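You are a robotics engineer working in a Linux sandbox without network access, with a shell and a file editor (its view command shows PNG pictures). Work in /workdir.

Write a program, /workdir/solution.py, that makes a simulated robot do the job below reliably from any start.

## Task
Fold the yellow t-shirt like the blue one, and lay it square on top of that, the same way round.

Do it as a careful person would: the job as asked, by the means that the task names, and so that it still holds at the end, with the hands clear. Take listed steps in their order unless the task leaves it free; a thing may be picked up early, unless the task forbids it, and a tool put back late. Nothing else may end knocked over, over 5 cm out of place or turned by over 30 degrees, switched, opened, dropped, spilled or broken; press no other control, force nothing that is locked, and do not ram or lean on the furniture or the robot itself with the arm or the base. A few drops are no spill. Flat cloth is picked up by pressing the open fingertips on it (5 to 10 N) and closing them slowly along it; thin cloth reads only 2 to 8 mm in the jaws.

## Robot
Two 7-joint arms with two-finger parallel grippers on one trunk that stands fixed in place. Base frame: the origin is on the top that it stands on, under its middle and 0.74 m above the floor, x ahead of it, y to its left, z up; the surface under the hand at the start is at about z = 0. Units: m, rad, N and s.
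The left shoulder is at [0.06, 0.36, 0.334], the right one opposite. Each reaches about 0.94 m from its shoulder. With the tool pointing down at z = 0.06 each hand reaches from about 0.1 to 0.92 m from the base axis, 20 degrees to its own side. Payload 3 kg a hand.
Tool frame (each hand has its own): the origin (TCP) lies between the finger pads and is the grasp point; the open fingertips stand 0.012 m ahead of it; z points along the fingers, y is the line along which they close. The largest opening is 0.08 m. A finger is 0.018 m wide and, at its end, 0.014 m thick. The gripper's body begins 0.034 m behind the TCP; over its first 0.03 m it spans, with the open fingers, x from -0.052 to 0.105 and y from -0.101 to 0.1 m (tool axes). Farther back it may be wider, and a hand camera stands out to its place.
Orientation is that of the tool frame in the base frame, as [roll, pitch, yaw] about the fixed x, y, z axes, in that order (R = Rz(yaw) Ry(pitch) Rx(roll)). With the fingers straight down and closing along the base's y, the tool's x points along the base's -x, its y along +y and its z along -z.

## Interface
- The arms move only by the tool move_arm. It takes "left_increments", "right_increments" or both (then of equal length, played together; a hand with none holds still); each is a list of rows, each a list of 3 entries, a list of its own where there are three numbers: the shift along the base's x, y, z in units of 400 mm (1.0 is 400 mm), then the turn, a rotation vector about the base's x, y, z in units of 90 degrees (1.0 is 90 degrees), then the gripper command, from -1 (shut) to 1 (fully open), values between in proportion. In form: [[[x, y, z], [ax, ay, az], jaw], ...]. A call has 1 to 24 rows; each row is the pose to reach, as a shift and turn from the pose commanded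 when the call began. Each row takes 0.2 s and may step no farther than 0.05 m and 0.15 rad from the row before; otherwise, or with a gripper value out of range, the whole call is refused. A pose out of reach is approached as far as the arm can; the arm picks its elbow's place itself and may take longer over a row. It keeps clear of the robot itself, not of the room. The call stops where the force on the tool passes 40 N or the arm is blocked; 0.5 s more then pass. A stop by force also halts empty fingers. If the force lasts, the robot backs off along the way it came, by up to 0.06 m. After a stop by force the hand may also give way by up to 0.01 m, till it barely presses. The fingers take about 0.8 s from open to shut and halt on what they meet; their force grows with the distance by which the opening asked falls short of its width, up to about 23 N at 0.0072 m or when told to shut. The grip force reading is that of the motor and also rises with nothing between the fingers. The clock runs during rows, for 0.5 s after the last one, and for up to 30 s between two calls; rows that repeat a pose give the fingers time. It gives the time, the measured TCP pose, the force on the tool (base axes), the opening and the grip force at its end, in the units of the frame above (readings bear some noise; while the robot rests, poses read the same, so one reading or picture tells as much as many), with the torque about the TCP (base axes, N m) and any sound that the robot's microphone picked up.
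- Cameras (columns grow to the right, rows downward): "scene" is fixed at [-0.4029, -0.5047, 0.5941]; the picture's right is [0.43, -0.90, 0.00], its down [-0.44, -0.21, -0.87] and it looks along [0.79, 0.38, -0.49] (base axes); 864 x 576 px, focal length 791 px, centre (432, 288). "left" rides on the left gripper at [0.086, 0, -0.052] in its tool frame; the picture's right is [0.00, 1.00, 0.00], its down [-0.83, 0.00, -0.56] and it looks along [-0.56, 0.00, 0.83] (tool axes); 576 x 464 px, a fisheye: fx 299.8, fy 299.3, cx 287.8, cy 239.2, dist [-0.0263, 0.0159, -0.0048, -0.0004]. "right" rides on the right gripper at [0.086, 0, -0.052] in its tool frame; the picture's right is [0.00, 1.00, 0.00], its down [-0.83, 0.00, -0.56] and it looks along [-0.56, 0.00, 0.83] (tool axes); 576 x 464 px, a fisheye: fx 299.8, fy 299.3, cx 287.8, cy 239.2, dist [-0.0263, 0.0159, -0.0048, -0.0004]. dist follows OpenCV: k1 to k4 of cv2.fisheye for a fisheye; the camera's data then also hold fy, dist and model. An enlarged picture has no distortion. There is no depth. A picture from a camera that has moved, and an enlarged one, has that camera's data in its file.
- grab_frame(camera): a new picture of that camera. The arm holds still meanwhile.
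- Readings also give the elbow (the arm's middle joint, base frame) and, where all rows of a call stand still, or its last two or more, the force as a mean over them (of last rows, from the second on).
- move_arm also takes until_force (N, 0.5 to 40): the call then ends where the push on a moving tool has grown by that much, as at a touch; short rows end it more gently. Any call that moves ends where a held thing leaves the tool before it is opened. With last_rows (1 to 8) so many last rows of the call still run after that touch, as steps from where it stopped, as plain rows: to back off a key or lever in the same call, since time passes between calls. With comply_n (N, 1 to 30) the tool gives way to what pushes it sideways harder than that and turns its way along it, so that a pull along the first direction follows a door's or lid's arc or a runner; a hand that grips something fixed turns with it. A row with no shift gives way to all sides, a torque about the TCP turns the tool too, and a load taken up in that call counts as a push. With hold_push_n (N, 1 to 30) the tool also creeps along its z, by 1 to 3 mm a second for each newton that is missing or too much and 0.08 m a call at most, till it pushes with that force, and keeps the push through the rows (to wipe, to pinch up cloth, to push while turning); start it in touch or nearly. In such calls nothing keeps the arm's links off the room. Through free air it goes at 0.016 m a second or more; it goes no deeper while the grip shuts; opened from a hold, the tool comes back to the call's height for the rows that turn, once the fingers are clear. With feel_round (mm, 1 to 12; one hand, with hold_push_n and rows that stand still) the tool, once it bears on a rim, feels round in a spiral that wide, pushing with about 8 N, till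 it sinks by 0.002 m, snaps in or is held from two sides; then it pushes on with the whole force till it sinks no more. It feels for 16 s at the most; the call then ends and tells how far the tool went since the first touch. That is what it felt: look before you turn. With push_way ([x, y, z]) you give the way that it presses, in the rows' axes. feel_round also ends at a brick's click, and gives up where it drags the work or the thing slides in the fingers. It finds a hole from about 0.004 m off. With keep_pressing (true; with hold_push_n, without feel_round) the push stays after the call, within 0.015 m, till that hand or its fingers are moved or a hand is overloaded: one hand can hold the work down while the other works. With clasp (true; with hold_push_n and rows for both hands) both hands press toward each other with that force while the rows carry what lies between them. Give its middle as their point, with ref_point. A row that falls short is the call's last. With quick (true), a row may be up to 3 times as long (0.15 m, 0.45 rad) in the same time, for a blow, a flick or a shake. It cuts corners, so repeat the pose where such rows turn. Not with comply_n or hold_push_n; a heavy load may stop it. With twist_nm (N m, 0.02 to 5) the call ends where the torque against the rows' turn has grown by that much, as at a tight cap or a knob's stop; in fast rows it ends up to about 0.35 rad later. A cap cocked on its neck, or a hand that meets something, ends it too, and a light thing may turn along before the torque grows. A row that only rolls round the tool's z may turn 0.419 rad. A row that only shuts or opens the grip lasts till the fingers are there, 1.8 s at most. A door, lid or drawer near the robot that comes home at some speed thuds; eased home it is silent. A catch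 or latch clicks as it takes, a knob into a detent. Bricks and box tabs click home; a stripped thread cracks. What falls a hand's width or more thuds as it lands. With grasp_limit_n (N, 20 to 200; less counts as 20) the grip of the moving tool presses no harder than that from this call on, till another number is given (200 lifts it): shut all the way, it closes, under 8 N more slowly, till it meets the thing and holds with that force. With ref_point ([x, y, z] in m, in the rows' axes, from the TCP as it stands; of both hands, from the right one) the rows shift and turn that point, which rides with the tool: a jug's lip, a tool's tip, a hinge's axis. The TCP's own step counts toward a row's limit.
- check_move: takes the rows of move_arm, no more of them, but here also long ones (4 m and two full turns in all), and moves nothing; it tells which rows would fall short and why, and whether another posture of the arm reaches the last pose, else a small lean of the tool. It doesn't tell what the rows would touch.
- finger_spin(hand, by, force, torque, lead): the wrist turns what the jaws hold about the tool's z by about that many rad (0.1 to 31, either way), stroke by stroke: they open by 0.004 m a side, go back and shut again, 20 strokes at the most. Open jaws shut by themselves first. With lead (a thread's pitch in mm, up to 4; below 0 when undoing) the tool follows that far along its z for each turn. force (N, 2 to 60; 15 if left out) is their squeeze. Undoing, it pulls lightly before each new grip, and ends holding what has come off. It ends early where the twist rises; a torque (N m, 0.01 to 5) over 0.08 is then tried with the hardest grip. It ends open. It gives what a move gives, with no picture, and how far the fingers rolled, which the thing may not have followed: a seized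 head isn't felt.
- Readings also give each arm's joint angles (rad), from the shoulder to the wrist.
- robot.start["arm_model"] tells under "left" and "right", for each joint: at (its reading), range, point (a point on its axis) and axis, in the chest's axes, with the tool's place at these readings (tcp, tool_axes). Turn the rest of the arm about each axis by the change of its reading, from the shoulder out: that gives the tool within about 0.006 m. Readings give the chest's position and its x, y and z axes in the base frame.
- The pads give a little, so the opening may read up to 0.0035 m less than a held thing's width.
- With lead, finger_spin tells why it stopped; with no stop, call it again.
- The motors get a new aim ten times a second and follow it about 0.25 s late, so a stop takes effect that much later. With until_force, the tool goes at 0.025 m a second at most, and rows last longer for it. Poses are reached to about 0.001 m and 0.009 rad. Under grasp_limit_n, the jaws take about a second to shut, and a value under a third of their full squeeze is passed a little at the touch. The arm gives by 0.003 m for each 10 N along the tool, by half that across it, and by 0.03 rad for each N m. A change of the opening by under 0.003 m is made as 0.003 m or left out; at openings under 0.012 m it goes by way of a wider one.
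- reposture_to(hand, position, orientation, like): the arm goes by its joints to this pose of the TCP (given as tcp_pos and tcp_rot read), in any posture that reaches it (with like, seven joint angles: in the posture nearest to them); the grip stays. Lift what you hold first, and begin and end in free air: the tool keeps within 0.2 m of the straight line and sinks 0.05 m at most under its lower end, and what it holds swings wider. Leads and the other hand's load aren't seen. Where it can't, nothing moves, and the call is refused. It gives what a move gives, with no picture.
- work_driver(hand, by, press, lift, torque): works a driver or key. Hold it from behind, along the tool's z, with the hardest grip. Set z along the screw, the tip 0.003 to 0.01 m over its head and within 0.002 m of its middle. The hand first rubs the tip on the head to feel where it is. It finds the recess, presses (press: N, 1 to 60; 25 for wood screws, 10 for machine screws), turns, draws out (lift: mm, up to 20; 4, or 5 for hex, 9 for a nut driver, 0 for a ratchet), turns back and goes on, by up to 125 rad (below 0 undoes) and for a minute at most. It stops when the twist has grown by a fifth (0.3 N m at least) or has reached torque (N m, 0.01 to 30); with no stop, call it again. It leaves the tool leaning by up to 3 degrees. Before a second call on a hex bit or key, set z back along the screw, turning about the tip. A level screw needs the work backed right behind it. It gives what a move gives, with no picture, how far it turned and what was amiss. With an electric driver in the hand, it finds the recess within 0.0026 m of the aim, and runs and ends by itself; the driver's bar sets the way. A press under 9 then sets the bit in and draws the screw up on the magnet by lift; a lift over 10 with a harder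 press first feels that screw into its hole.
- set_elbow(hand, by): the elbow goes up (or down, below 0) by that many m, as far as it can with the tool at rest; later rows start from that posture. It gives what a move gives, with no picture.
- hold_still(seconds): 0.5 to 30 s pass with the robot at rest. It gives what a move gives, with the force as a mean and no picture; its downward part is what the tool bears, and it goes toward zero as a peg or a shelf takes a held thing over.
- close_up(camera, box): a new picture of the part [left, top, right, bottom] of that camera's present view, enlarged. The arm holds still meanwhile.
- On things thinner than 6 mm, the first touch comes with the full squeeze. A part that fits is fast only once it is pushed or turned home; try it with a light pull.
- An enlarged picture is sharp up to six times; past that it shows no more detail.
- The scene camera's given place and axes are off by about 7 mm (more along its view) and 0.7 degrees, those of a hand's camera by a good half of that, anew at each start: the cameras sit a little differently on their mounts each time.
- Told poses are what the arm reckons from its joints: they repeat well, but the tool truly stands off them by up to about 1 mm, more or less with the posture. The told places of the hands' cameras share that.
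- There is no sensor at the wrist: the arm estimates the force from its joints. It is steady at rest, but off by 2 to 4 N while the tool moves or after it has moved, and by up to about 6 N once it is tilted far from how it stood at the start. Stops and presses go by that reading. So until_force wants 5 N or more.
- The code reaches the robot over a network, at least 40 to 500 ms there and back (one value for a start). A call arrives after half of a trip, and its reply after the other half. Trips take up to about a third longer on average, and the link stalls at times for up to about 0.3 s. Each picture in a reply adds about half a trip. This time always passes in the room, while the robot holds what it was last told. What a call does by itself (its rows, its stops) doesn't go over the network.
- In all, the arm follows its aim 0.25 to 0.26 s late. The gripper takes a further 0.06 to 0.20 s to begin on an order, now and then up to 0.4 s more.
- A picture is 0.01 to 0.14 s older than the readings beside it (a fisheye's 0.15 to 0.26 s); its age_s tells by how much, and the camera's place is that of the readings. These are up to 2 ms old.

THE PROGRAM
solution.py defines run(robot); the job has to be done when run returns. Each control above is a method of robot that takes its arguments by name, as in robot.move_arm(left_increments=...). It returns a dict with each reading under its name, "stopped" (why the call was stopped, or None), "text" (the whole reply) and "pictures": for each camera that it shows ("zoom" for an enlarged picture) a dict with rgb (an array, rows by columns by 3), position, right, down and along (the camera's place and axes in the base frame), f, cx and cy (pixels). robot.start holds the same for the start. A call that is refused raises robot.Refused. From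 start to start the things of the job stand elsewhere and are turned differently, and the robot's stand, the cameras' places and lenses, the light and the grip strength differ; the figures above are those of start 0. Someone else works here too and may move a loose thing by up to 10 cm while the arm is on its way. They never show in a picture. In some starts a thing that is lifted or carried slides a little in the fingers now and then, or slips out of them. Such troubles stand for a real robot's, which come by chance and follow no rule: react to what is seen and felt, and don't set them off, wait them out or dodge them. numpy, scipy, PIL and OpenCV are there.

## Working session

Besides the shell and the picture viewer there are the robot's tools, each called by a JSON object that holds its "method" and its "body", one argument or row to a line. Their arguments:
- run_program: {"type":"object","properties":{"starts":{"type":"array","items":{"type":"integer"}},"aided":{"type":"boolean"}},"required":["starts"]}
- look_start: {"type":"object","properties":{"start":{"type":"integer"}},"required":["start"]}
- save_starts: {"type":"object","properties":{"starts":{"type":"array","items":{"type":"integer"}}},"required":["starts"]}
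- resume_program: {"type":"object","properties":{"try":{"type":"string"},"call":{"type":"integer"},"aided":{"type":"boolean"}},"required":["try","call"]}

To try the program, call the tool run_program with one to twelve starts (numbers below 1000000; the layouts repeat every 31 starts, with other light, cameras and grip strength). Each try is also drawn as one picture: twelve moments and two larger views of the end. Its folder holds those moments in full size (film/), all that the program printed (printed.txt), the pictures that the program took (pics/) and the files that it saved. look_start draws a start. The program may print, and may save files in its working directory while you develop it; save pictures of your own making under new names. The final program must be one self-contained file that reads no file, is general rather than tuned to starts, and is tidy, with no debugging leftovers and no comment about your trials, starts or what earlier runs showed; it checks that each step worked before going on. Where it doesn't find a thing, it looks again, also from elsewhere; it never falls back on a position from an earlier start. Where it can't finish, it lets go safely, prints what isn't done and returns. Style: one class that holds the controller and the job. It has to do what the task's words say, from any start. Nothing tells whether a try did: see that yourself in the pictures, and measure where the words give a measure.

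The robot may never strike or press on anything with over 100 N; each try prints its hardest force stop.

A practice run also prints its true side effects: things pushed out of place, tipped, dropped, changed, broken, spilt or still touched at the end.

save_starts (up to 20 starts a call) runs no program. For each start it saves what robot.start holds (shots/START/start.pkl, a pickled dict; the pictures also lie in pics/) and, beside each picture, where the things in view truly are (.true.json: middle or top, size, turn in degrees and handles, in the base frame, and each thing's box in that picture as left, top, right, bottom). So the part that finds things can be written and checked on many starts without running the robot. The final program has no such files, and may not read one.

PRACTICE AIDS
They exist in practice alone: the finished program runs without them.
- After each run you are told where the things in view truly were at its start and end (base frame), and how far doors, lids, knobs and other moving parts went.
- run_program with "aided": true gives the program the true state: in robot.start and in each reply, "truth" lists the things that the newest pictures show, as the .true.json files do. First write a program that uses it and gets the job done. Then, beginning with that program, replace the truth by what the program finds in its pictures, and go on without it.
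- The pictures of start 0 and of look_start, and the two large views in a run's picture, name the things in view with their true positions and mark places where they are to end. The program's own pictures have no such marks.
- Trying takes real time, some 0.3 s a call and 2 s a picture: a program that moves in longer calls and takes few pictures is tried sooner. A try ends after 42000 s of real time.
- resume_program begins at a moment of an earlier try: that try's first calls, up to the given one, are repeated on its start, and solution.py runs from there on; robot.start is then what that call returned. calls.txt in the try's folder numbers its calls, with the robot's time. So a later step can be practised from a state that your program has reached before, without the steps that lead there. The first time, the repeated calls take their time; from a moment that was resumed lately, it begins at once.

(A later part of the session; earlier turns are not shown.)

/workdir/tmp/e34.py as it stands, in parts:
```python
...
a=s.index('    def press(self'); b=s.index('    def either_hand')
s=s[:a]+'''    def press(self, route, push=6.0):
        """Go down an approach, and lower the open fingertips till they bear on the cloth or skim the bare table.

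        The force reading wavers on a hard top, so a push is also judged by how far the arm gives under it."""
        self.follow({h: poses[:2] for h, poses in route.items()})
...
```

View /workdir/tmp/a.png

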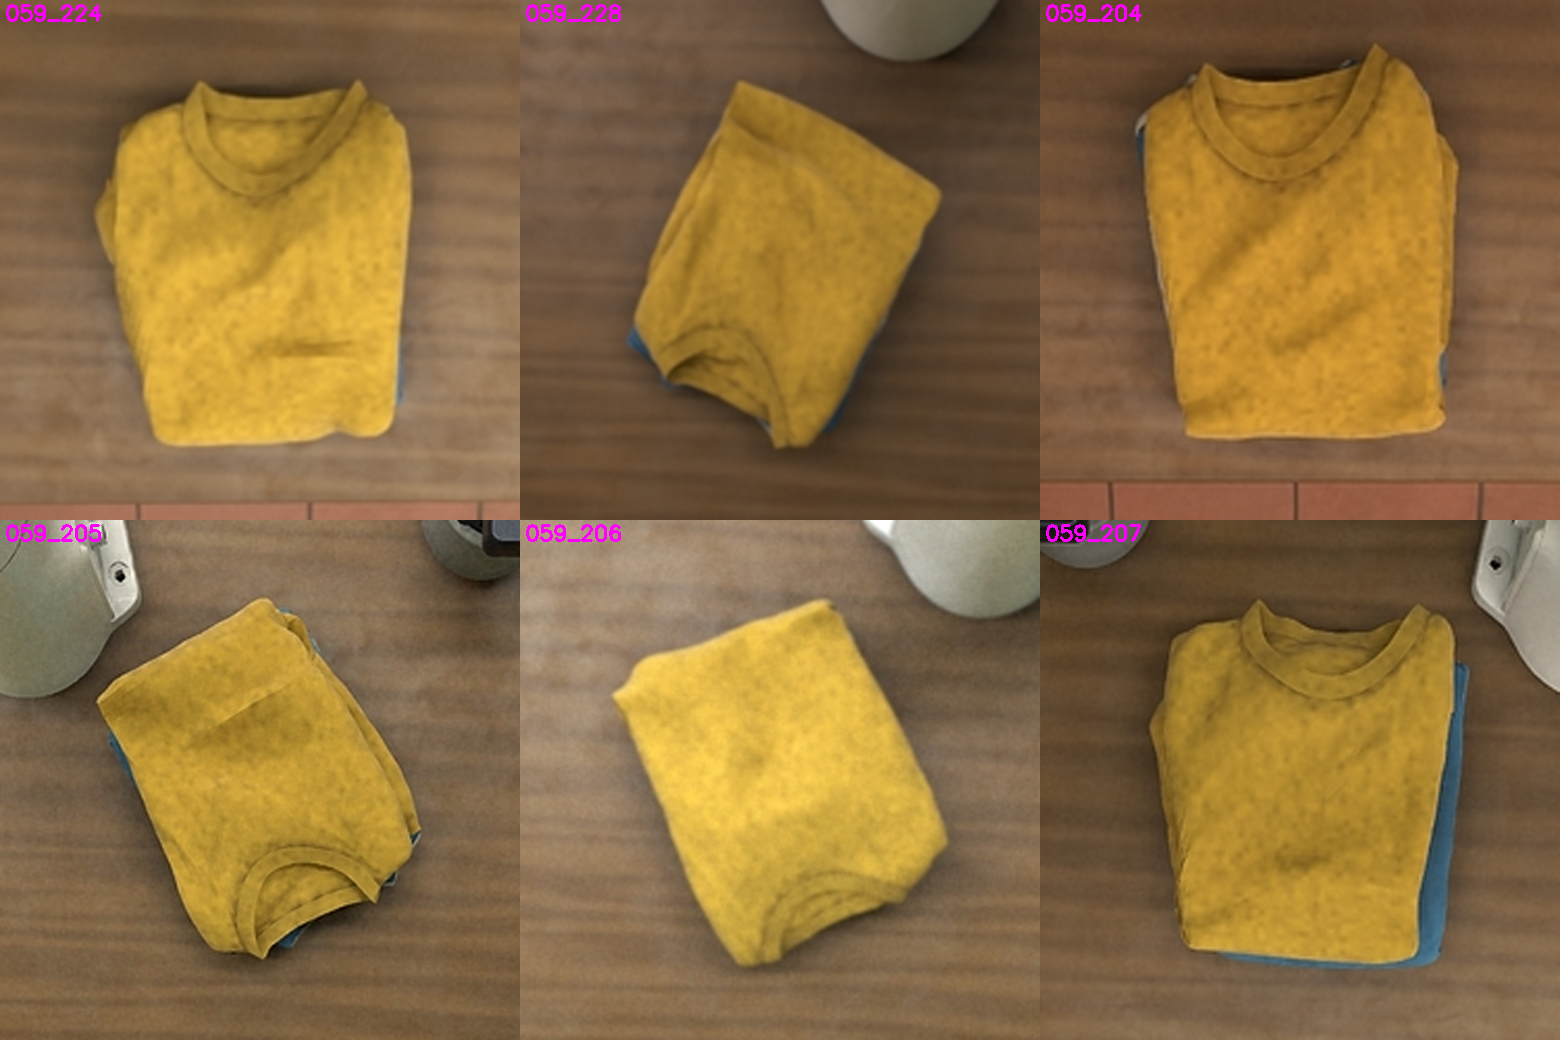

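View /workdir/tmp/r0.png

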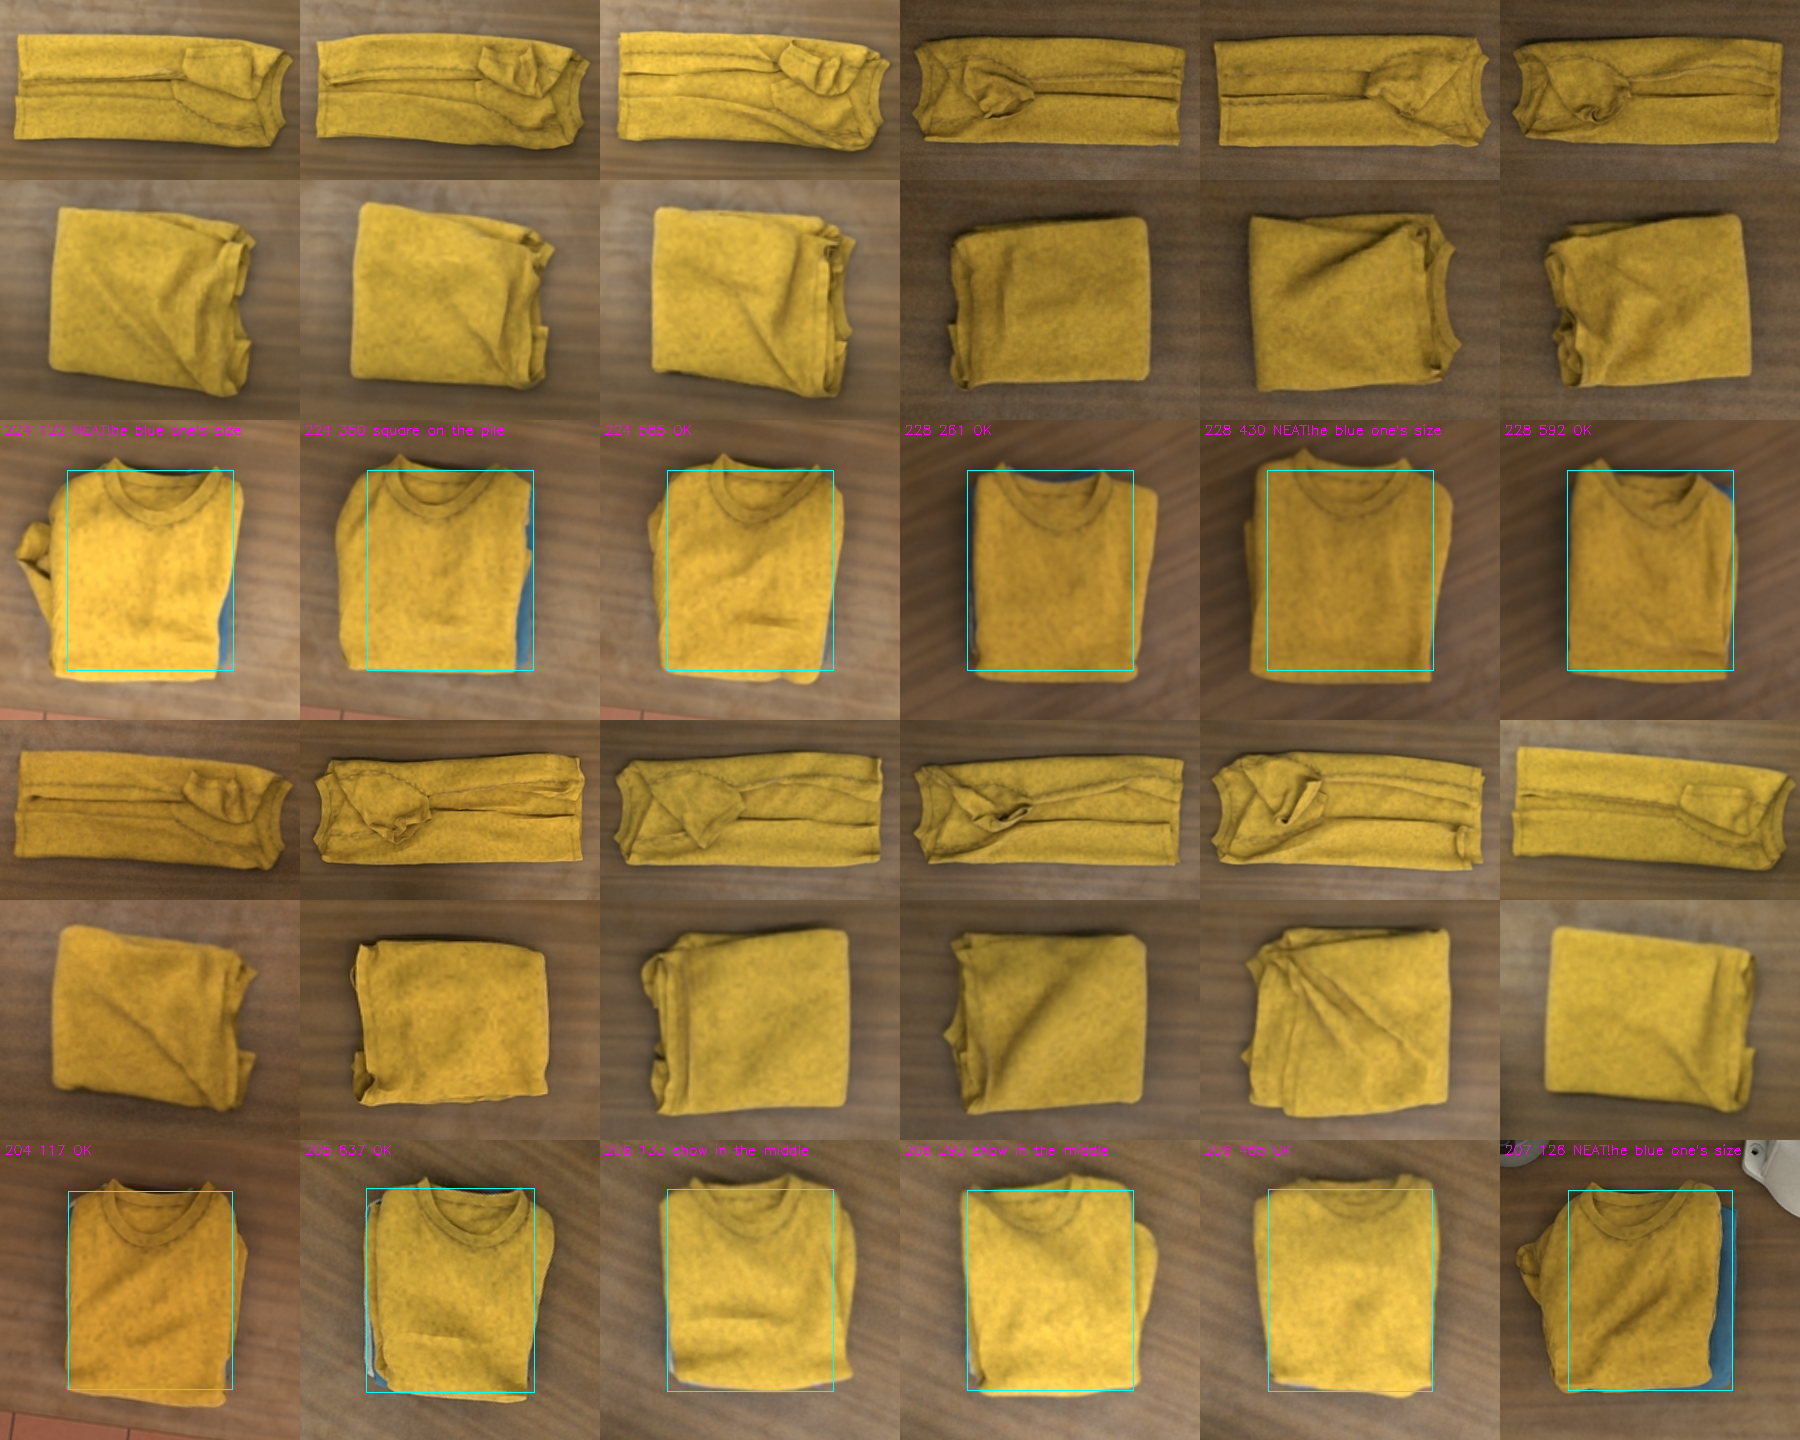

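```bash
cd /workdir; python - <<'E'
import cv2,numpy as np,glob
ims=[]
for s in (224,228,204,205,206,207):
    f=sorted(glob.glob(f'runs/059_start{s}/film/*.png'))[-1]; im=cv2.imread(f); print(f,im.shape)
    im=cv2.resize(im,(660,int(660*im.shape[0]/im.shape[1])),interpolation=cv2.INTER_AREA); cv2.putText(im,str(s),(5,20),0,.7,(255,0,255),2); ims.append(im)
cv2.imwrite('tmp/a.png',np.vstack([np.hstack(ims[:3]),np.hstack(ims[3:])]))
print(cv2.imread('runs/059_start207/film.png').shape)
E
sed -n 1,470p solution.py
```

```text
runs/059_start224/film/11_1675s.png (400, 640, 3)
runs/059_start228/film/11_1799s.png (400, 640, 3)
runs/059_start204/film/11_355s.png (400, 640, 3)
runs/059_start205/film/11_1820s.png (400, 640, 3)
runs/059_start206/film/11_1531s.png (400, 640, 3)
runs/059_start207/film/11_1479s.png (400, 640, 3)
(1000, 1280, 3)
"""Shake out a crumpled t-shirt, fold it like the blue one and lay it on that pile."""
from collections import namedtuple
from contextlib import suppress
from itertools import product

import cv2
import numpy as np
from scipy import ndimage
from scipy.optimize import least_squares
from scipy.spatial.transform import Rotation

HANDS = ("left", "right")
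SIDE = {"left": 1.0, "right": -1.0}
OTHER = {"left": "right", "right": "left"}

# The right arm with all joints at zero, from its shoulder; the left one is its mirror image.
SHOULDER = np.array([0.06, -0.36, 0.334])
JOINT_POINTS = np.array([[0, 0, 0], [0, 0, 0], [0, 0, 0.316], [0.0825, 0, 0.316], [0, 0, 0.7], [0, 0, 0.7],
                         [-0.088, 0, 0.907]])
JOINT_LOW = np.array([-2.7, -1.6, -2.0, 0.75, -2.7, -0.4, -3.5])
JOINT_HIGH = np.array([2.7, 1.6, 2.0, 2.93, 2.7, 3.0, 1.95])
# Balls that cover an arm: the joint that carries each, its offset from that joint's point, its radius.
BALLS = np.array([
    [0, 0, 0, -0.27, 0.09], [0, 0, 0, -0.13, 0.065], [0, 0, 0.065, 0, 0.065], [0, 0, -0.065, 0, 0.065],
    [1, 0, 0, 0.11, 0.075], [1, 0, 0, 0.21, 0.062], [2, 0.0825, 0.06, 0, 0.062], [2, 0.0825, -0.06, 0, 0.062],
    [3, -0.0825, 0, 0.09, 0.062], [4, 0, 0, -0.2, 0.068], [4, 0, 0, -0.1, 0.085], [4, 0, 0.075, -0.01, 0.052],
    [4, 0, -0.075, -0.01, 0.052], [5, 0, 0, 0, 0.055], [5, -0.088, 0, -0.015, 0.055], [6, 0, 0, -0.135, 0.06],
    [6, 0, 0.068, -0.067, 0.04], [6, 0, -0.068, -0.067, 0.04], [6, -0.012, 0, -0.06, 0.042],
    [6, 0.086, 0, -0.056, 0.033], [6, 0, 0, -0.012, 0.024]])
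TRUNK_BALLS, WRIST_BALLS, HAND_BALLS = slice(0, 5), slice(11, None), slice(16, 20)
MAST = np.array([-0.04, 0.0])
TIP = 0.012
FINGERS_DOWN = np.diag([-1.0, 1.0, -1.0])
UP = np.eye(7)[2]

# How dearly a hand's yaw, tilt and roll may depart from those asked.
LOOSE, HOLDING, AIMING = (0.1, 0.4, 0.4), (1.5, 1.0, 1.0), (2.0, 10.0, 10.0)
PINCHING, PUSHING = (2.0, 2.6, 60.0), (30.0, 8.0, 60.0)

# The grid of all top views, and the heights of the floor and of the pile's top.
CELL = 0.002
MAP = np.stack(np.meshgrid(np.arange(0.0, 0.72, CELL), np.arange(-1.0, 1.0, CELL), indexing="ij"), 2)
FLOOR, PILE_TOP = -0.74, 0.04

# The flat shirt, as depth below the collar's tips and distance from the middle line.
LENGTH = 0.425
COLLAR = np.array([[0.014, 0.06], [0.0, 0.051], [0.012, 0.0], [0.0, -0.051], [0.014, -0.06]])
SHOULDER_SEAM, ARMPIT = np.array([0.043, 0.135]), np.array([0.183, 0.15])
SLEEVE_EDGES = np.array([[0.015, 0.042], [0.072, 0.1]])
CREASE_GRIP, SHOULDER_GRIP = np.array([0.05, 0.094]), np.array([0.061, 0.125])
NECKLINE = ((0.062, 0.045), (0.079, 0.059))

# The jaws read more than this when a pinch has caught any cloth, front and back, both hems, and a folded side too.
ONE_LAYER, BOTH_LAYERS, BOTH_HEMS, WITH_FLAP = 0.0008, 0.0026, 0.0032, 0.0055
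# The folded shirt's width between its creases.
WIDTH = 0.164
# The time in seconds after which the shirt is not begun anew.
PATIENCE = 2600

# A folded shirt, with the heading of its collar end; a flat one, with the axes of its depth and side as rows of frame.
Box = namedtuple("Box", "middle heading length width")
Lie = namedtuple("Lie", "collar frame shape corners error")
# Where cloth is laid: the middle of the hands that lay it, the heading in which it trails, and how awkward that is.
Spot = namedtuple("Spot", "middle heading cost")
# A pinch: where, the line along which the jaws close, their gap, the height under the cloth, whether the finger at
# the back of that line keeps its place, the roll that sets the other finger lower, and the least that it must catch.
Grip = namedtuple("Grip", "place out gap level anchored roll least", defaults=(0.0, True, 0.0, ONE_LAYER))


def unit(v):
    v = np.asarray(v, float)
    return v / (np.linalg.norm(v) + 1e-12)


def heading(v):
    return float(np.arctan2(v[1], v[0]))


def along(angle):
    return np.array([np.cos(angle), np.sin(angle)])


def left_of(v):
    return v[..., ::-1] * [-1, 1]


def axes_of(angle):
    """The matrix that turns level vectors by that angle."""
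    return np.column_stack([along(angle), along(angle + np.pi / 2)])


def wrap(angle):
    return (angle + np.pi) % (2 * np.pi) - np.pi


def tool_axes(angles):
    """The tool's axes for yaw, tilt (about the closing line) and roll; all zero is fingers down, camera behind."""
    angles = np.asarray(angles, float)
    turns = Rotation.from_euler("ZYX", angles.reshape(-1, 3)).as_matrix()
    return (turns @ FINGERS_DOWN).reshape(angles.shape + (3,))


class Trouble(Exception):
    """A step did not go as meant; it is tried again from a fresh look."""


class Mess(Trouble):
    """The shirt is not in the shape that a step needs; it has to be shaken out anew."""


class NoWay(Trouble):
    """A planned move is not safe, and nothing has moved."""


class ShirtFolder:
    """The controller of both arms and the job. A pose is x, y, z, yaw, tilt, roll and the jaws' opening."""

    def __init__(self, robot):
        self.robot = robot
        self.state = robot.start
        self.pose = {}
        self.opening = {h: 0.08 for h in HANDS}
        self.walls = np.array([-0.21, 0.62, -0.56, 0.56])
        self.room = np.ones(MAP.shape[:2])
        self.table = self.pile = self.pile_home = self.shirt_at = self.collar = None
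        self.face_up = 0.0
        self.aim = np.array([0.002, 0.004])
        self.failures = 0
        self.chance = np.random.default_rng(0)
        self.read(robot.start)

    # ------------------------------------------------------------------ moving

    def read(self, reply):
        """Take over a reply's readings, with each yaw counted as the wrist has wound it."""
        self.state = reply
        for h in HANDS:
            place, joints = np.array(reply[h + "_tcp_pos"], float), reply[h + "_joint angles"]
            axes = Rotation.from_euler("xyz", reply[h + "_tcp_rot"]).as_matrix()
            angles = Rotation.from_matrix(axes @ FINGERS_DOWN).as_euler("ZYX")
            wound = heading(place[:2] - self.shoulder(h)) + SIDE[h] * joints[6]
            angles[0] = wound + wrap(angles[0] - wound)
            self.pose[h] = np.r_[place, angles, self.opening[h]]
        return reply

    @staticmethod
    def shoulder(hand):
        return SHOULDER[:2] * [1, -SIDE[hand]]

    def send(self, rows, **options):
        """One call of move_arm through the poses rows[hand]."""
        for h, poses in rows.items():
            shifts = (poses[:, :3] - self.pose[h][:3]) / 0.4
            turns = Rotation.from_matrix(tool_axes(poses[:, 3:6]) @ tool_axes(self.pose[h][3:6]).T).as_rotvec()
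            jaws = np.clip(poses[:, 6] / 0.04 - 1, -1, 1)
            options[h + "_increments"] = [[s.tolist(), (t / (np.pi / 2)).tolist(), float(j)]
                                          for s, t, j in zip(shifts, turns, jaws)]
            self.opening[h] = float(poses[-1, 6])
        return self.read(self.robot.move_arm(**options))

    def follow(self, route, step=0.045):
        """Move through the poses route[hand], both hands in step, passing by one that they cannot quite reach."""
        chains = {h: np.vstack([self.pose[h], poses]) for h, poses in route.items()}
        legs = np.abs(np.diff(np.stack(list(chains.values())), axis=1))
        counts = np.maximum(np.linalg.norm(legs[..., :3], axis=2) / step, legs[..., 3:6].sum(2) / 0.14).max(0)
        rows = {h: self.spread(chain, np.ceil(counts + 1e-6).astype(int)) for h, chain in chains.items()}
        total = len(next(iter(rows.values())))
        for part in np.array_split(np.arange(total), -(-total // 24)):
            reply = self.send({h: poses[part] for h, poses in rows.items()})
            if reply["stopped"]:
                raise Trouble(reply["stopped"])
            if any(np.linalg.norm(self.pose[h][:3] - rows[h][part[-1], :3]) > 0.02 for h in rows):
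                gaps = np.max([np.linalg.norm(chains[h][1:, :3] - self.pose[h][:3], axis=1) for h in rows], 0)
                passed = np.argmin(gaps) + 1
                if gaps.min() > 0.06 or passed == len(gaps):
                    raise Trouble("a hand fell short of its way")
                return self.follow({h: poses[passed:] for h, poses in route.items()}, step)

    def feel(self, goals, steps, force):
        """Move slowly toward the poses goals[hand] till the push has grown by a force; gives whether it has."""
        rows = {h: np.linspace(self.pose[h], goal, steps + 1)[1:] for h, goal in goals.items()}
        return bool(self.send(rows, until_force=force)["stopped"])

    @staticmethod
    def spread(chain, counts):
        """The poses along a chain (second last axis) with counts[i] steps on leg i."""
        legs = np.repeat(np.arange(len(counts)), counts)
        share = np.concatenate([np.arange(1, n + 1) / n for n in counts])[:, None]
        return chain[..., legs, :] * (1 - share) + chain[..., legs + 1, :] * share

    # ---------------------------------------------------------------- planning

    @staticmethod
    def links(joints):
        """Each joint's point and axes for a batch of right-arm postures; the last point is the TCP."""
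        x, y, z = (np.tile(axis, (len(joints), 1)) for axis in np.eye(3))
        point, points, frames = np.tile(SHOULDER, (len(joints), 1)), [], []
        for i, (dx, _, dz) in enumerate(np.diff(JOINT_POINTS, axis=0, prepend=0)):
            point = point + dx * x + dz * z
            c, s = np.cos(joints[:, i:i + 1]), np.sin(joints[:, i:i + 1])
            if i % 2:
                x, z = c * x - s * z, s * x + c * z
            else:
                x, y = c * x + s * y, c * y - s * x
            points.append(point)
            frames.append(np.stack([x, y, z], 2))
        return np.stack(points, 1), np.stack(frames, 1)

    def foresee(self, hand, poses):
        """The joints, the balls and the tool's lag as the arm follows each of a batch of ways by least motion."""
        flip = -SIDE[hand]
        places, axes = poses[..., :3] * [1, flip, 1], tool_axes(poses[..., 3:6] * [flip, 1, flip])
        joints = np.tile(self.state[hand + "_joint angles"], (len(poses), 1))
        points, frames = self.links(joints)
        carrier, way = BALLS[:, 0].astype(int), []
        for i in range(poses.shape[1]):
            hinges = frames[:, np.arange(7), :, [2, 1, 2, 1, 2, 1, 2]].swapaxes(0, 1)
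            slope = np.concatenate([np.cross(hinges, points[:, 6:] - points), hinges], 2)
            turn = axes[:, i] @ frames[:, 6].swapaxes(1, 2)
            twist = (turn - turn.swapaxes(1, 2))[:, [2, 0, 1], [1, 2, 0]] / 2
            miss = np.concatenate([places[:, i] - points[:, 6], twist], 1)[..., None]
            joints = joints + (slope @ np.linalg.solve(slope.swapaxes(1, 2) @ slope + 2e-4 * np.eye(6), miss))[..., 0]
            points, frames = self.links(joints)
            balls = points[:, carrier] + (frames[:, carrier] * BALLS[:, None, 1:4]).sum(3)
            way.append((joints, balls * [1, flip, 1], np.linalg.norm(places[:, i] - points[:, 6], axis=1)))
        return [np.stack(part, 1) for part in zip(*way)]

    def faults(self, ways):
        """How far, in metres, each step of a batch of ways comes within the margins of each kind of danger."""
        def gaps(a, b, radii_a, radii_b):
            squares = (a * a).sum(3)[..., None] + (b * b).sum(3)[..., None, :] - 2 * a @ b.swapaxes(2, 3)
            return (np.sqrt(np.abs(squares)) - radii_b).min(3) - radii_a

        radii, found, bodies = BALLS[:, 4], [], []
        for h in HANDS:
            if h not in ways:
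                bodies.append(self.foresee(h, self.pose[h][None, None])[1])
                continue
            joints, balls, lag = self.foresee(h, ways[h])
            x, y, z = np.moveaxis(balls, 3, 0)
            ground = np.maximum(0, PILE_TOP - self.room_at(balls[..., :2]))
            ground += 0.025 * (self.room_at(ways[h][..., None, :2]) == 0)
            room = np.minimum.reduce([x - self.walls[0], self.walls[1] - x, y - self.walls[2], self.walls[3] - y])
            found += [0.15 * np.maximum(JOINT_LOW - joints, joints - JOINT_HIGH), lag[..., None] - 0.006,
                      2 * (radii + 0.006 - room)[..., 4:], radii + 0.055 - np.hypot(x - MAST[0], y - MAST[1]),
                      radii + 0.075 - np.linalg.norm(balls - [0, 0, 0.06], axis=3),
                      np.maximum(radii + 0.008 - z, radii + ground - z)[..., HAND_BALLS],
                      0.025 - gaps(balls[:, :, WRIST_BALLS], balls[:, :, TRUNK_BALLS], radii[WRIST_BALLS],
                                   radii[TRUNK_BALLS])]
            bodies.append(balls)
        one_below = np.abs(bodies[0] - bodies[1])[..., -1:, 2] > 0.18
        found.append(1.5 * (0.025 + 0.022 * one_below - gaps(*bodies, radii, radii)))
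        return np.stack([np.linalg.norm(np.maximum(f, 0), axis=2) for f in found], 2)

    def leanings(self, route, weights):
        """First guesses at the hands' turns: none, wrists drawn back into easy reach, and wrists leaning apart too."""
        guesses = np.zeros((3,) + weights.shape)
        for i, (h, poses) in enumerate(route.items()):
            arm = poses[:, :2] - self.shoulder(h)
            radius = np.linalg.norm(arm, axis=1, keepdims=True)
            span = np.hypot(radius - 0.088, poses[:, 2:3] - 0.127)
            gap = poses[:, :2] - route.get(OTHER[h], poses)[:, :2]
            reaching = arm / radius * (np.clip(span, 0.27, 0.68) - span) / 0.2
            parting = 2 * gap * (np.linalg.norm(gap, axis=1, keepdims=True) < 0.22)
            for guess, lean in zip(guesses[1:], (reaching, reaching + parting)):
                ahead = along(poses[:, 3]).T
                guess[i, :, 1] = 1.2 * (lean * ahead).sum(1)
                guess[i, :, 2] = -(lean * left_of(ahead)).sum(1) * (weights[i, :, 2] < 20)
        return guesses

    def ease(self, route, stiffness, rounds, scatter=False):
        """Turn the hands of a route as little as keeps the arms clear; gives route, cost and worst fault."""
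        hands = list(route)
        chains = np.stack([np.vstack([self.pose[h], route[h]]) for h in hands])
        legs = np.abs(np.diff(chains, axis=1))
        lengths = np.linalg.norm(legs[..., :3], axis=2)
        counts = np.ceil(np.maximum(lengths / 0.05, legs[..., 3:6].sum(2) / 0.25).max(0) + 1e-6).astype(int)
        weights = np.array([stiffness[h] for h in hands], float)
        steady = 0.08 / (lengths[:, 1:, None] + 0.02)
        present = self.faults({h: self.pose[h][None, None] for h in hands})

        def errors(turns):
            tried = np.repeat(chains[None], len(turns), 0)
            tried[:, :, 1:, 3:6] += turns
            faults = self.faults({h: self.spread(tried[:, i], counts) for i, h in enumerate(hands)})
            faults = np.maximum(faults - present * 0.7 ** np.arange(faults.shape[1])[:, None], 0)
            parts = (turns * weights, np.diff(turns, axis=2) * steady, 80 * faults)
            return np.concatenate([p.reshape(len(turns), -1) for p in parts], 1), faults.max((1, 2)), tried

        def best_of(options):
            found = errors(options)
            best = np.argmin((found[0] ** 2).sum(1))
            return options[best], *(part[best] for part in found)

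        def random_turns(count):
            knots = self.chance.normal(0, 0.35, (count, len(hands), 4, 3))
            knots *= self.chance.random((count, len(hands), 1, 1))
            return ndimage.zoom(knots, (1, 1, weights.shape[1] / 4, 1), order=1) * (weights < 20)

        guesses = self.leanings(route, weights)
        turns, error, worst, tried = best_of(np.repeat(guesses, 30, 0) + 1.5 * random_turns(90) if scatter else guesses)
        nudges = 0.02 * np.eye(turns.size).reshape((-1,) + turns.shape)
        stuck = False
        for _ in range(rounds):
            if worst < 0.001 and not turns.any() or stuck and worst < 0.008:
                break
            if stuck:
                moves = random_turns(120)
            else:
                slope = (errors(turns + nudges)[0] - error) / 0.02
                moves = np.array([np.linalg.solve(slope @ slope.T + damping * np.eye(turns.size), -slope @ error)
                                  for damping in (0.01, 0.3, 2, 10, 60, 400)])
            before = error @ error
            moves = np.clip(moves, -0.5, 0.5).reshape((-1,) + turns.shape)
            turns, error, worst, tried = best_of(np.concatenate([turns[None], turns + moves]))
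            stuck = error @ error > 0.98 * before or error @ error > 0.9 * before and worst > 0.02 and not stuck
        cost = error @ error + 0.004 * counts.sum() + (worst / 0.006) ** 2
        return {h: tried[i, 1:] for i, h in enumerate(hands)}, cost, worst

    def plan(self, route, stiffness, detour, patience):
        """The cost and the best form of a route; with a detour to its start, the hands may be turned by half turns."""
        route = {h: np.array(poses, float) for h, poses in route.items()}
        choices = []
        for h, poses in route.items():
            arm = np.arctan2(*(poses[:, :2] - self.shoulder(h)).T[::-1])
            middle = np.mean(arm - poses[:, 3]) - 0.78 * SIDE[h]
            half_turns = sorted(np.pi * np.arange(-6, 7), key=lambda turn: abs(turn - middle))
            choices.append(half_turns[:2] if detour else [0.0])
        variants = [{h: poses * [1, 1, 1, 1, np.cos(turn), np.cos(turn), 1] + turn * np.eye(7)[3]
                     for (h, poses), turn in zip(route.items(), choice)} for choice in product(*choices)]
        if detour:
            variants = [{h: np.vstack([self.between(h, self.pose[h], poses[0]), poses]) for h, poses in variant.items()}
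                        for variant in variants]
        if len(variants) > 2:
            variants.sort(key=lambda variant: self.ease(variant, stiffness, 3)[1])
        eased, totals = [], np.zeros(len(variants))
        for attempt in range(patience * len(variants)):
            i = attempt if attempt < len(variants) else self.chance.choice(np.argsort(totals)[:2 + attempt % 3])
            eased.append(self.ease(variants[i], stiffness, 18, scatter=attempt >= len(variants)))
            totals[i] = min(totals[i] or np.inf, eased[-1][1])
            best, cost, worst = min(eased, key=lambda found: found[1])
            if attempt >= detour and worst < 0.009 and (patience == 1 or cost < 9 + 0.3 * attempt):
                break
        return (cost if worst < 0.02 else np.inf), best

    # ------------------------------------------------------------------ seeing

    def photo(self, hand):
        return self.robot.grab_frame(camera=hand)["pictures"][hand]

    @staticmethod
    def sample(picture, points):
        """The picture's colours at a sheet of points in the base frame; black where it does not show them."""
        x, y, z = ((points - picture["position"]) @ np.array(picture[axis]) for axis in ("right", "down", "along"))
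        radius = np.hypot(x, y) + 1e-9
        angle = np.minimum(np.arctan2(radius, z), 1.5)
        if picture.get("model") == "fisheye":
            bent = angle * np.polyval(np.r_[picture["dist"][::-1], 1], angle ** 2) + 9 * (angle > 1.0)
        else:
            bent = np.tan(angle)
        u = picture["cx"] - 0.5 + picture["f"] * bent * x / radius
        v = picture["cy"] - 0.5 + picture.get("fy", picture["f"]) * bent * y / radius
        return cv2.remap(picture["rgb"], u.astype(np.float32), v.astype(np.float32), cv2.INTER_LINEAR)

    def top_view(self, picture, height):
        """The picture as a map of the level plane at that height."""
        return self.sample(picture, np.dstack([MAP, np.full(MAP.shape[:2], height)]))

    @staticmethod
    def tints(image):
        """Redness, yellowness and brightness, as logarithms so that shade does not change the first two."""
        red, green, blue = np.moveaxis(np.log(cv2.GaussianBlur(image.astype(np.float32), (0, 0), 0.7) + 4), 2, 0)
        return red - green, green - blue, green

    @staticmethod
    def largest(mask):
        """The largest patch of a mask, without its holes."""
        labels, count = ndimage.label(ndimage.binary_opening(mask, iterations=1))
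        if not count:
            return labels > 0
        return ndimage.binary_fill_holes(labels == 1 + np.argmax(np.bincount(labels.ravel())[1:]))

    def yellow(self, image):
        redness, yellowness, _ = self.tints(image)
        core = self.largest((yellowness > 0.72) & (redness < 0.5))
        if core.sum() < 100:
            return core & False
        return self.largest((yellowness > np.median(yellowness[core]) - 0.33) & (redness < 0.55)
                            & ndimage.binary_dilation(core, iterations=10))

    def blue(self, image):
        redness, yellowness, _ = self.tints(image)
        return (redness < -0.15) & (yellowness < -0.02) & (redness + yellowness < -0.35)

    def map_table(self, pictures):
        """Find the table's edges, the walls beyond them and the room left between the things on it."""
        view = np.where(MAP[..., 1:] > 0, *(self.top_view(pictures[h], 0.0) for h in HANDS))
        redness, _, brightness = self.tints(view)
        x, y = MAP[:, 0, 0], MAP[0, :, 1]
        shirt = ndimage.binary_dilation(self.yellow(view), iterations=5)
        for h in HANDS:
            half = SIDE[h] * y > 0
            redness[:, half] -= np.median(redness[np.ix_((x > 0.15) & (x < 0.45), half & (np.abs(y) < 0.45))])
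        wood = (np.abs(ndimage.uniform_filter(redness, 5)) < 0.085) & (brightness > 2.5)
        top = wood | shirt | ndimage.binary_dilation(self.largest(self.blue(view)), iterations=12)

        def edge(places, share, start):
            beyond = places[(places > start) & (share < 0.4)]
            return beyond.min() if beyond.size else places.max()

        far = edge(x, top[:, np.abs(y) < 0.45].mean(1), 0.3)
        across = top[(x > 0.15) & (x < far - 0.02)].mean(0)
        left, right = edge(y, across, 0.4), -edge(-y, across, 0.4)
        self.table = np.array([far, right, left])
        front = 1.0 if far < 0.56 and self.floor_shows(pictures, far) else far
        self.walls = np.array([min(far - 0.725, -0.2), front, right - 0.02, left + 0.02])
        inside = (x < far - 0.01)[:, None] & (y > right + 0.01) & (y < left - 0.01)
        things = ndimage.binary_opening(inside & ~wood & ~shirt, iterations=4)
        self.room = ndimage.distance_transform_edt(~things & (self.beyond(self.pile, MAP) > 0)) * CELL

    def room_at(self, points):
        """How far points on the table are from the nearest thing."""
        cells = np.moveaxis((np.atleast_2d(points) - MAP[0, 0]) / CELL, -1, 0)
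        return ndimage.map_coordinates(self.room, cells, order=0, mode="nearest")

    def floor_shows(self, pictures, far):
        """Whether both cameras see the same floor beyond the table's far edge, so that no wall stands there."""
        eye = np.mean([pictures[h]["position"] for h in HANDS], 0)
        start = eye[0] + (far + 0.015 - eye[0]) * (eye[2] - FLOOR) / eye[2]
        floor = np.stack(np.meshgrid(start + np.arange(0, 0.26, 0.004), np.arange(-0.6, 0.6, 0.004), FLOOR,
                                     indexing="ij"), 3)[:, :, 0]
        grains = []
        for h in HANDS:
            brightness = self.tints(self.sample(pictures[h], floor))[2]
            grains.append(np.clip(brightness - cv2.GaussianBlur(brightness, (0, 0), 4), -0.05, 0.05))
        match = cv2.matchTemplate(grains[0], grains[1][8:-8, 8:-8], cv2.TM_CCOEFF_NORMED).max()
        return match > 0.22

    def find_pile(self, picture):
        """The rectangle round the blue shirt, whose collar end is the one with seams; None unless all of it shows."""
        view = self.top_view(picture, PILE_TOP - 0.004)
        whole = self.largest(self.blue(view))
        mask = ndimage.binary_opening(whole, iterations=5)
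        if mask.sum() * CELL ** 2 < 0.03:
            return None
        _, sides, angle = cv2.minAreaRect(MAP[mask].astype(np.float32))
        box = self.fit_box(mask, np.radians(angle + 90 * (sides[1] > sides[0])))
        brightness = self.tints(view)[2]
        lines = np.maximum(cv2.GaussianBlur(brightness, (0, 0), 3) - cv2.GaussianBlur(brightness, (0, 0), 1), 0)
        ahead, aside = np.moveaxis((MAP - box.middle) @ axes_of(box.heading), 2, 0)
        ends = [np.mean(lines[(np.abs(way * ahead - box.length / 2 + 0.05) < 0.025) & (np.abs(aside) < 0.045)] ** 2)
                for way in (1, -1)]
        return self.bounds(whole & (self.beyond(box, MAP) < 0.014), wrap(box.heading + np.pi * (ends[1] > ends[0])))

    # ----------------------------------------------------------- reading shapes

    @staticmethod
    def outline(mask):
        """The points round a patch, in order and about 4 mm apart."""
        contour = max(cv2.findContours(mask.astype(np.uint8), cv2.RETR_EXTERNAL, cv2.CHAIN_APPROX_NONE)[0], key=len)
        return MAP[contour[::2, 0, 1], contour[::2, 0, 0]]

    @staticmethod
    def tip_of(mask, way):
        """The point of a patch that lies farthest along a way, and the way in which the patch points there."""
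        points = MAP[mask]
        tip = points[np.argmax(points @ way)]
        return tip, unit(tip - points[np.linalg.norm(points - tip, axis=1) < 0.05].mean(0))

    @staticmethod
```

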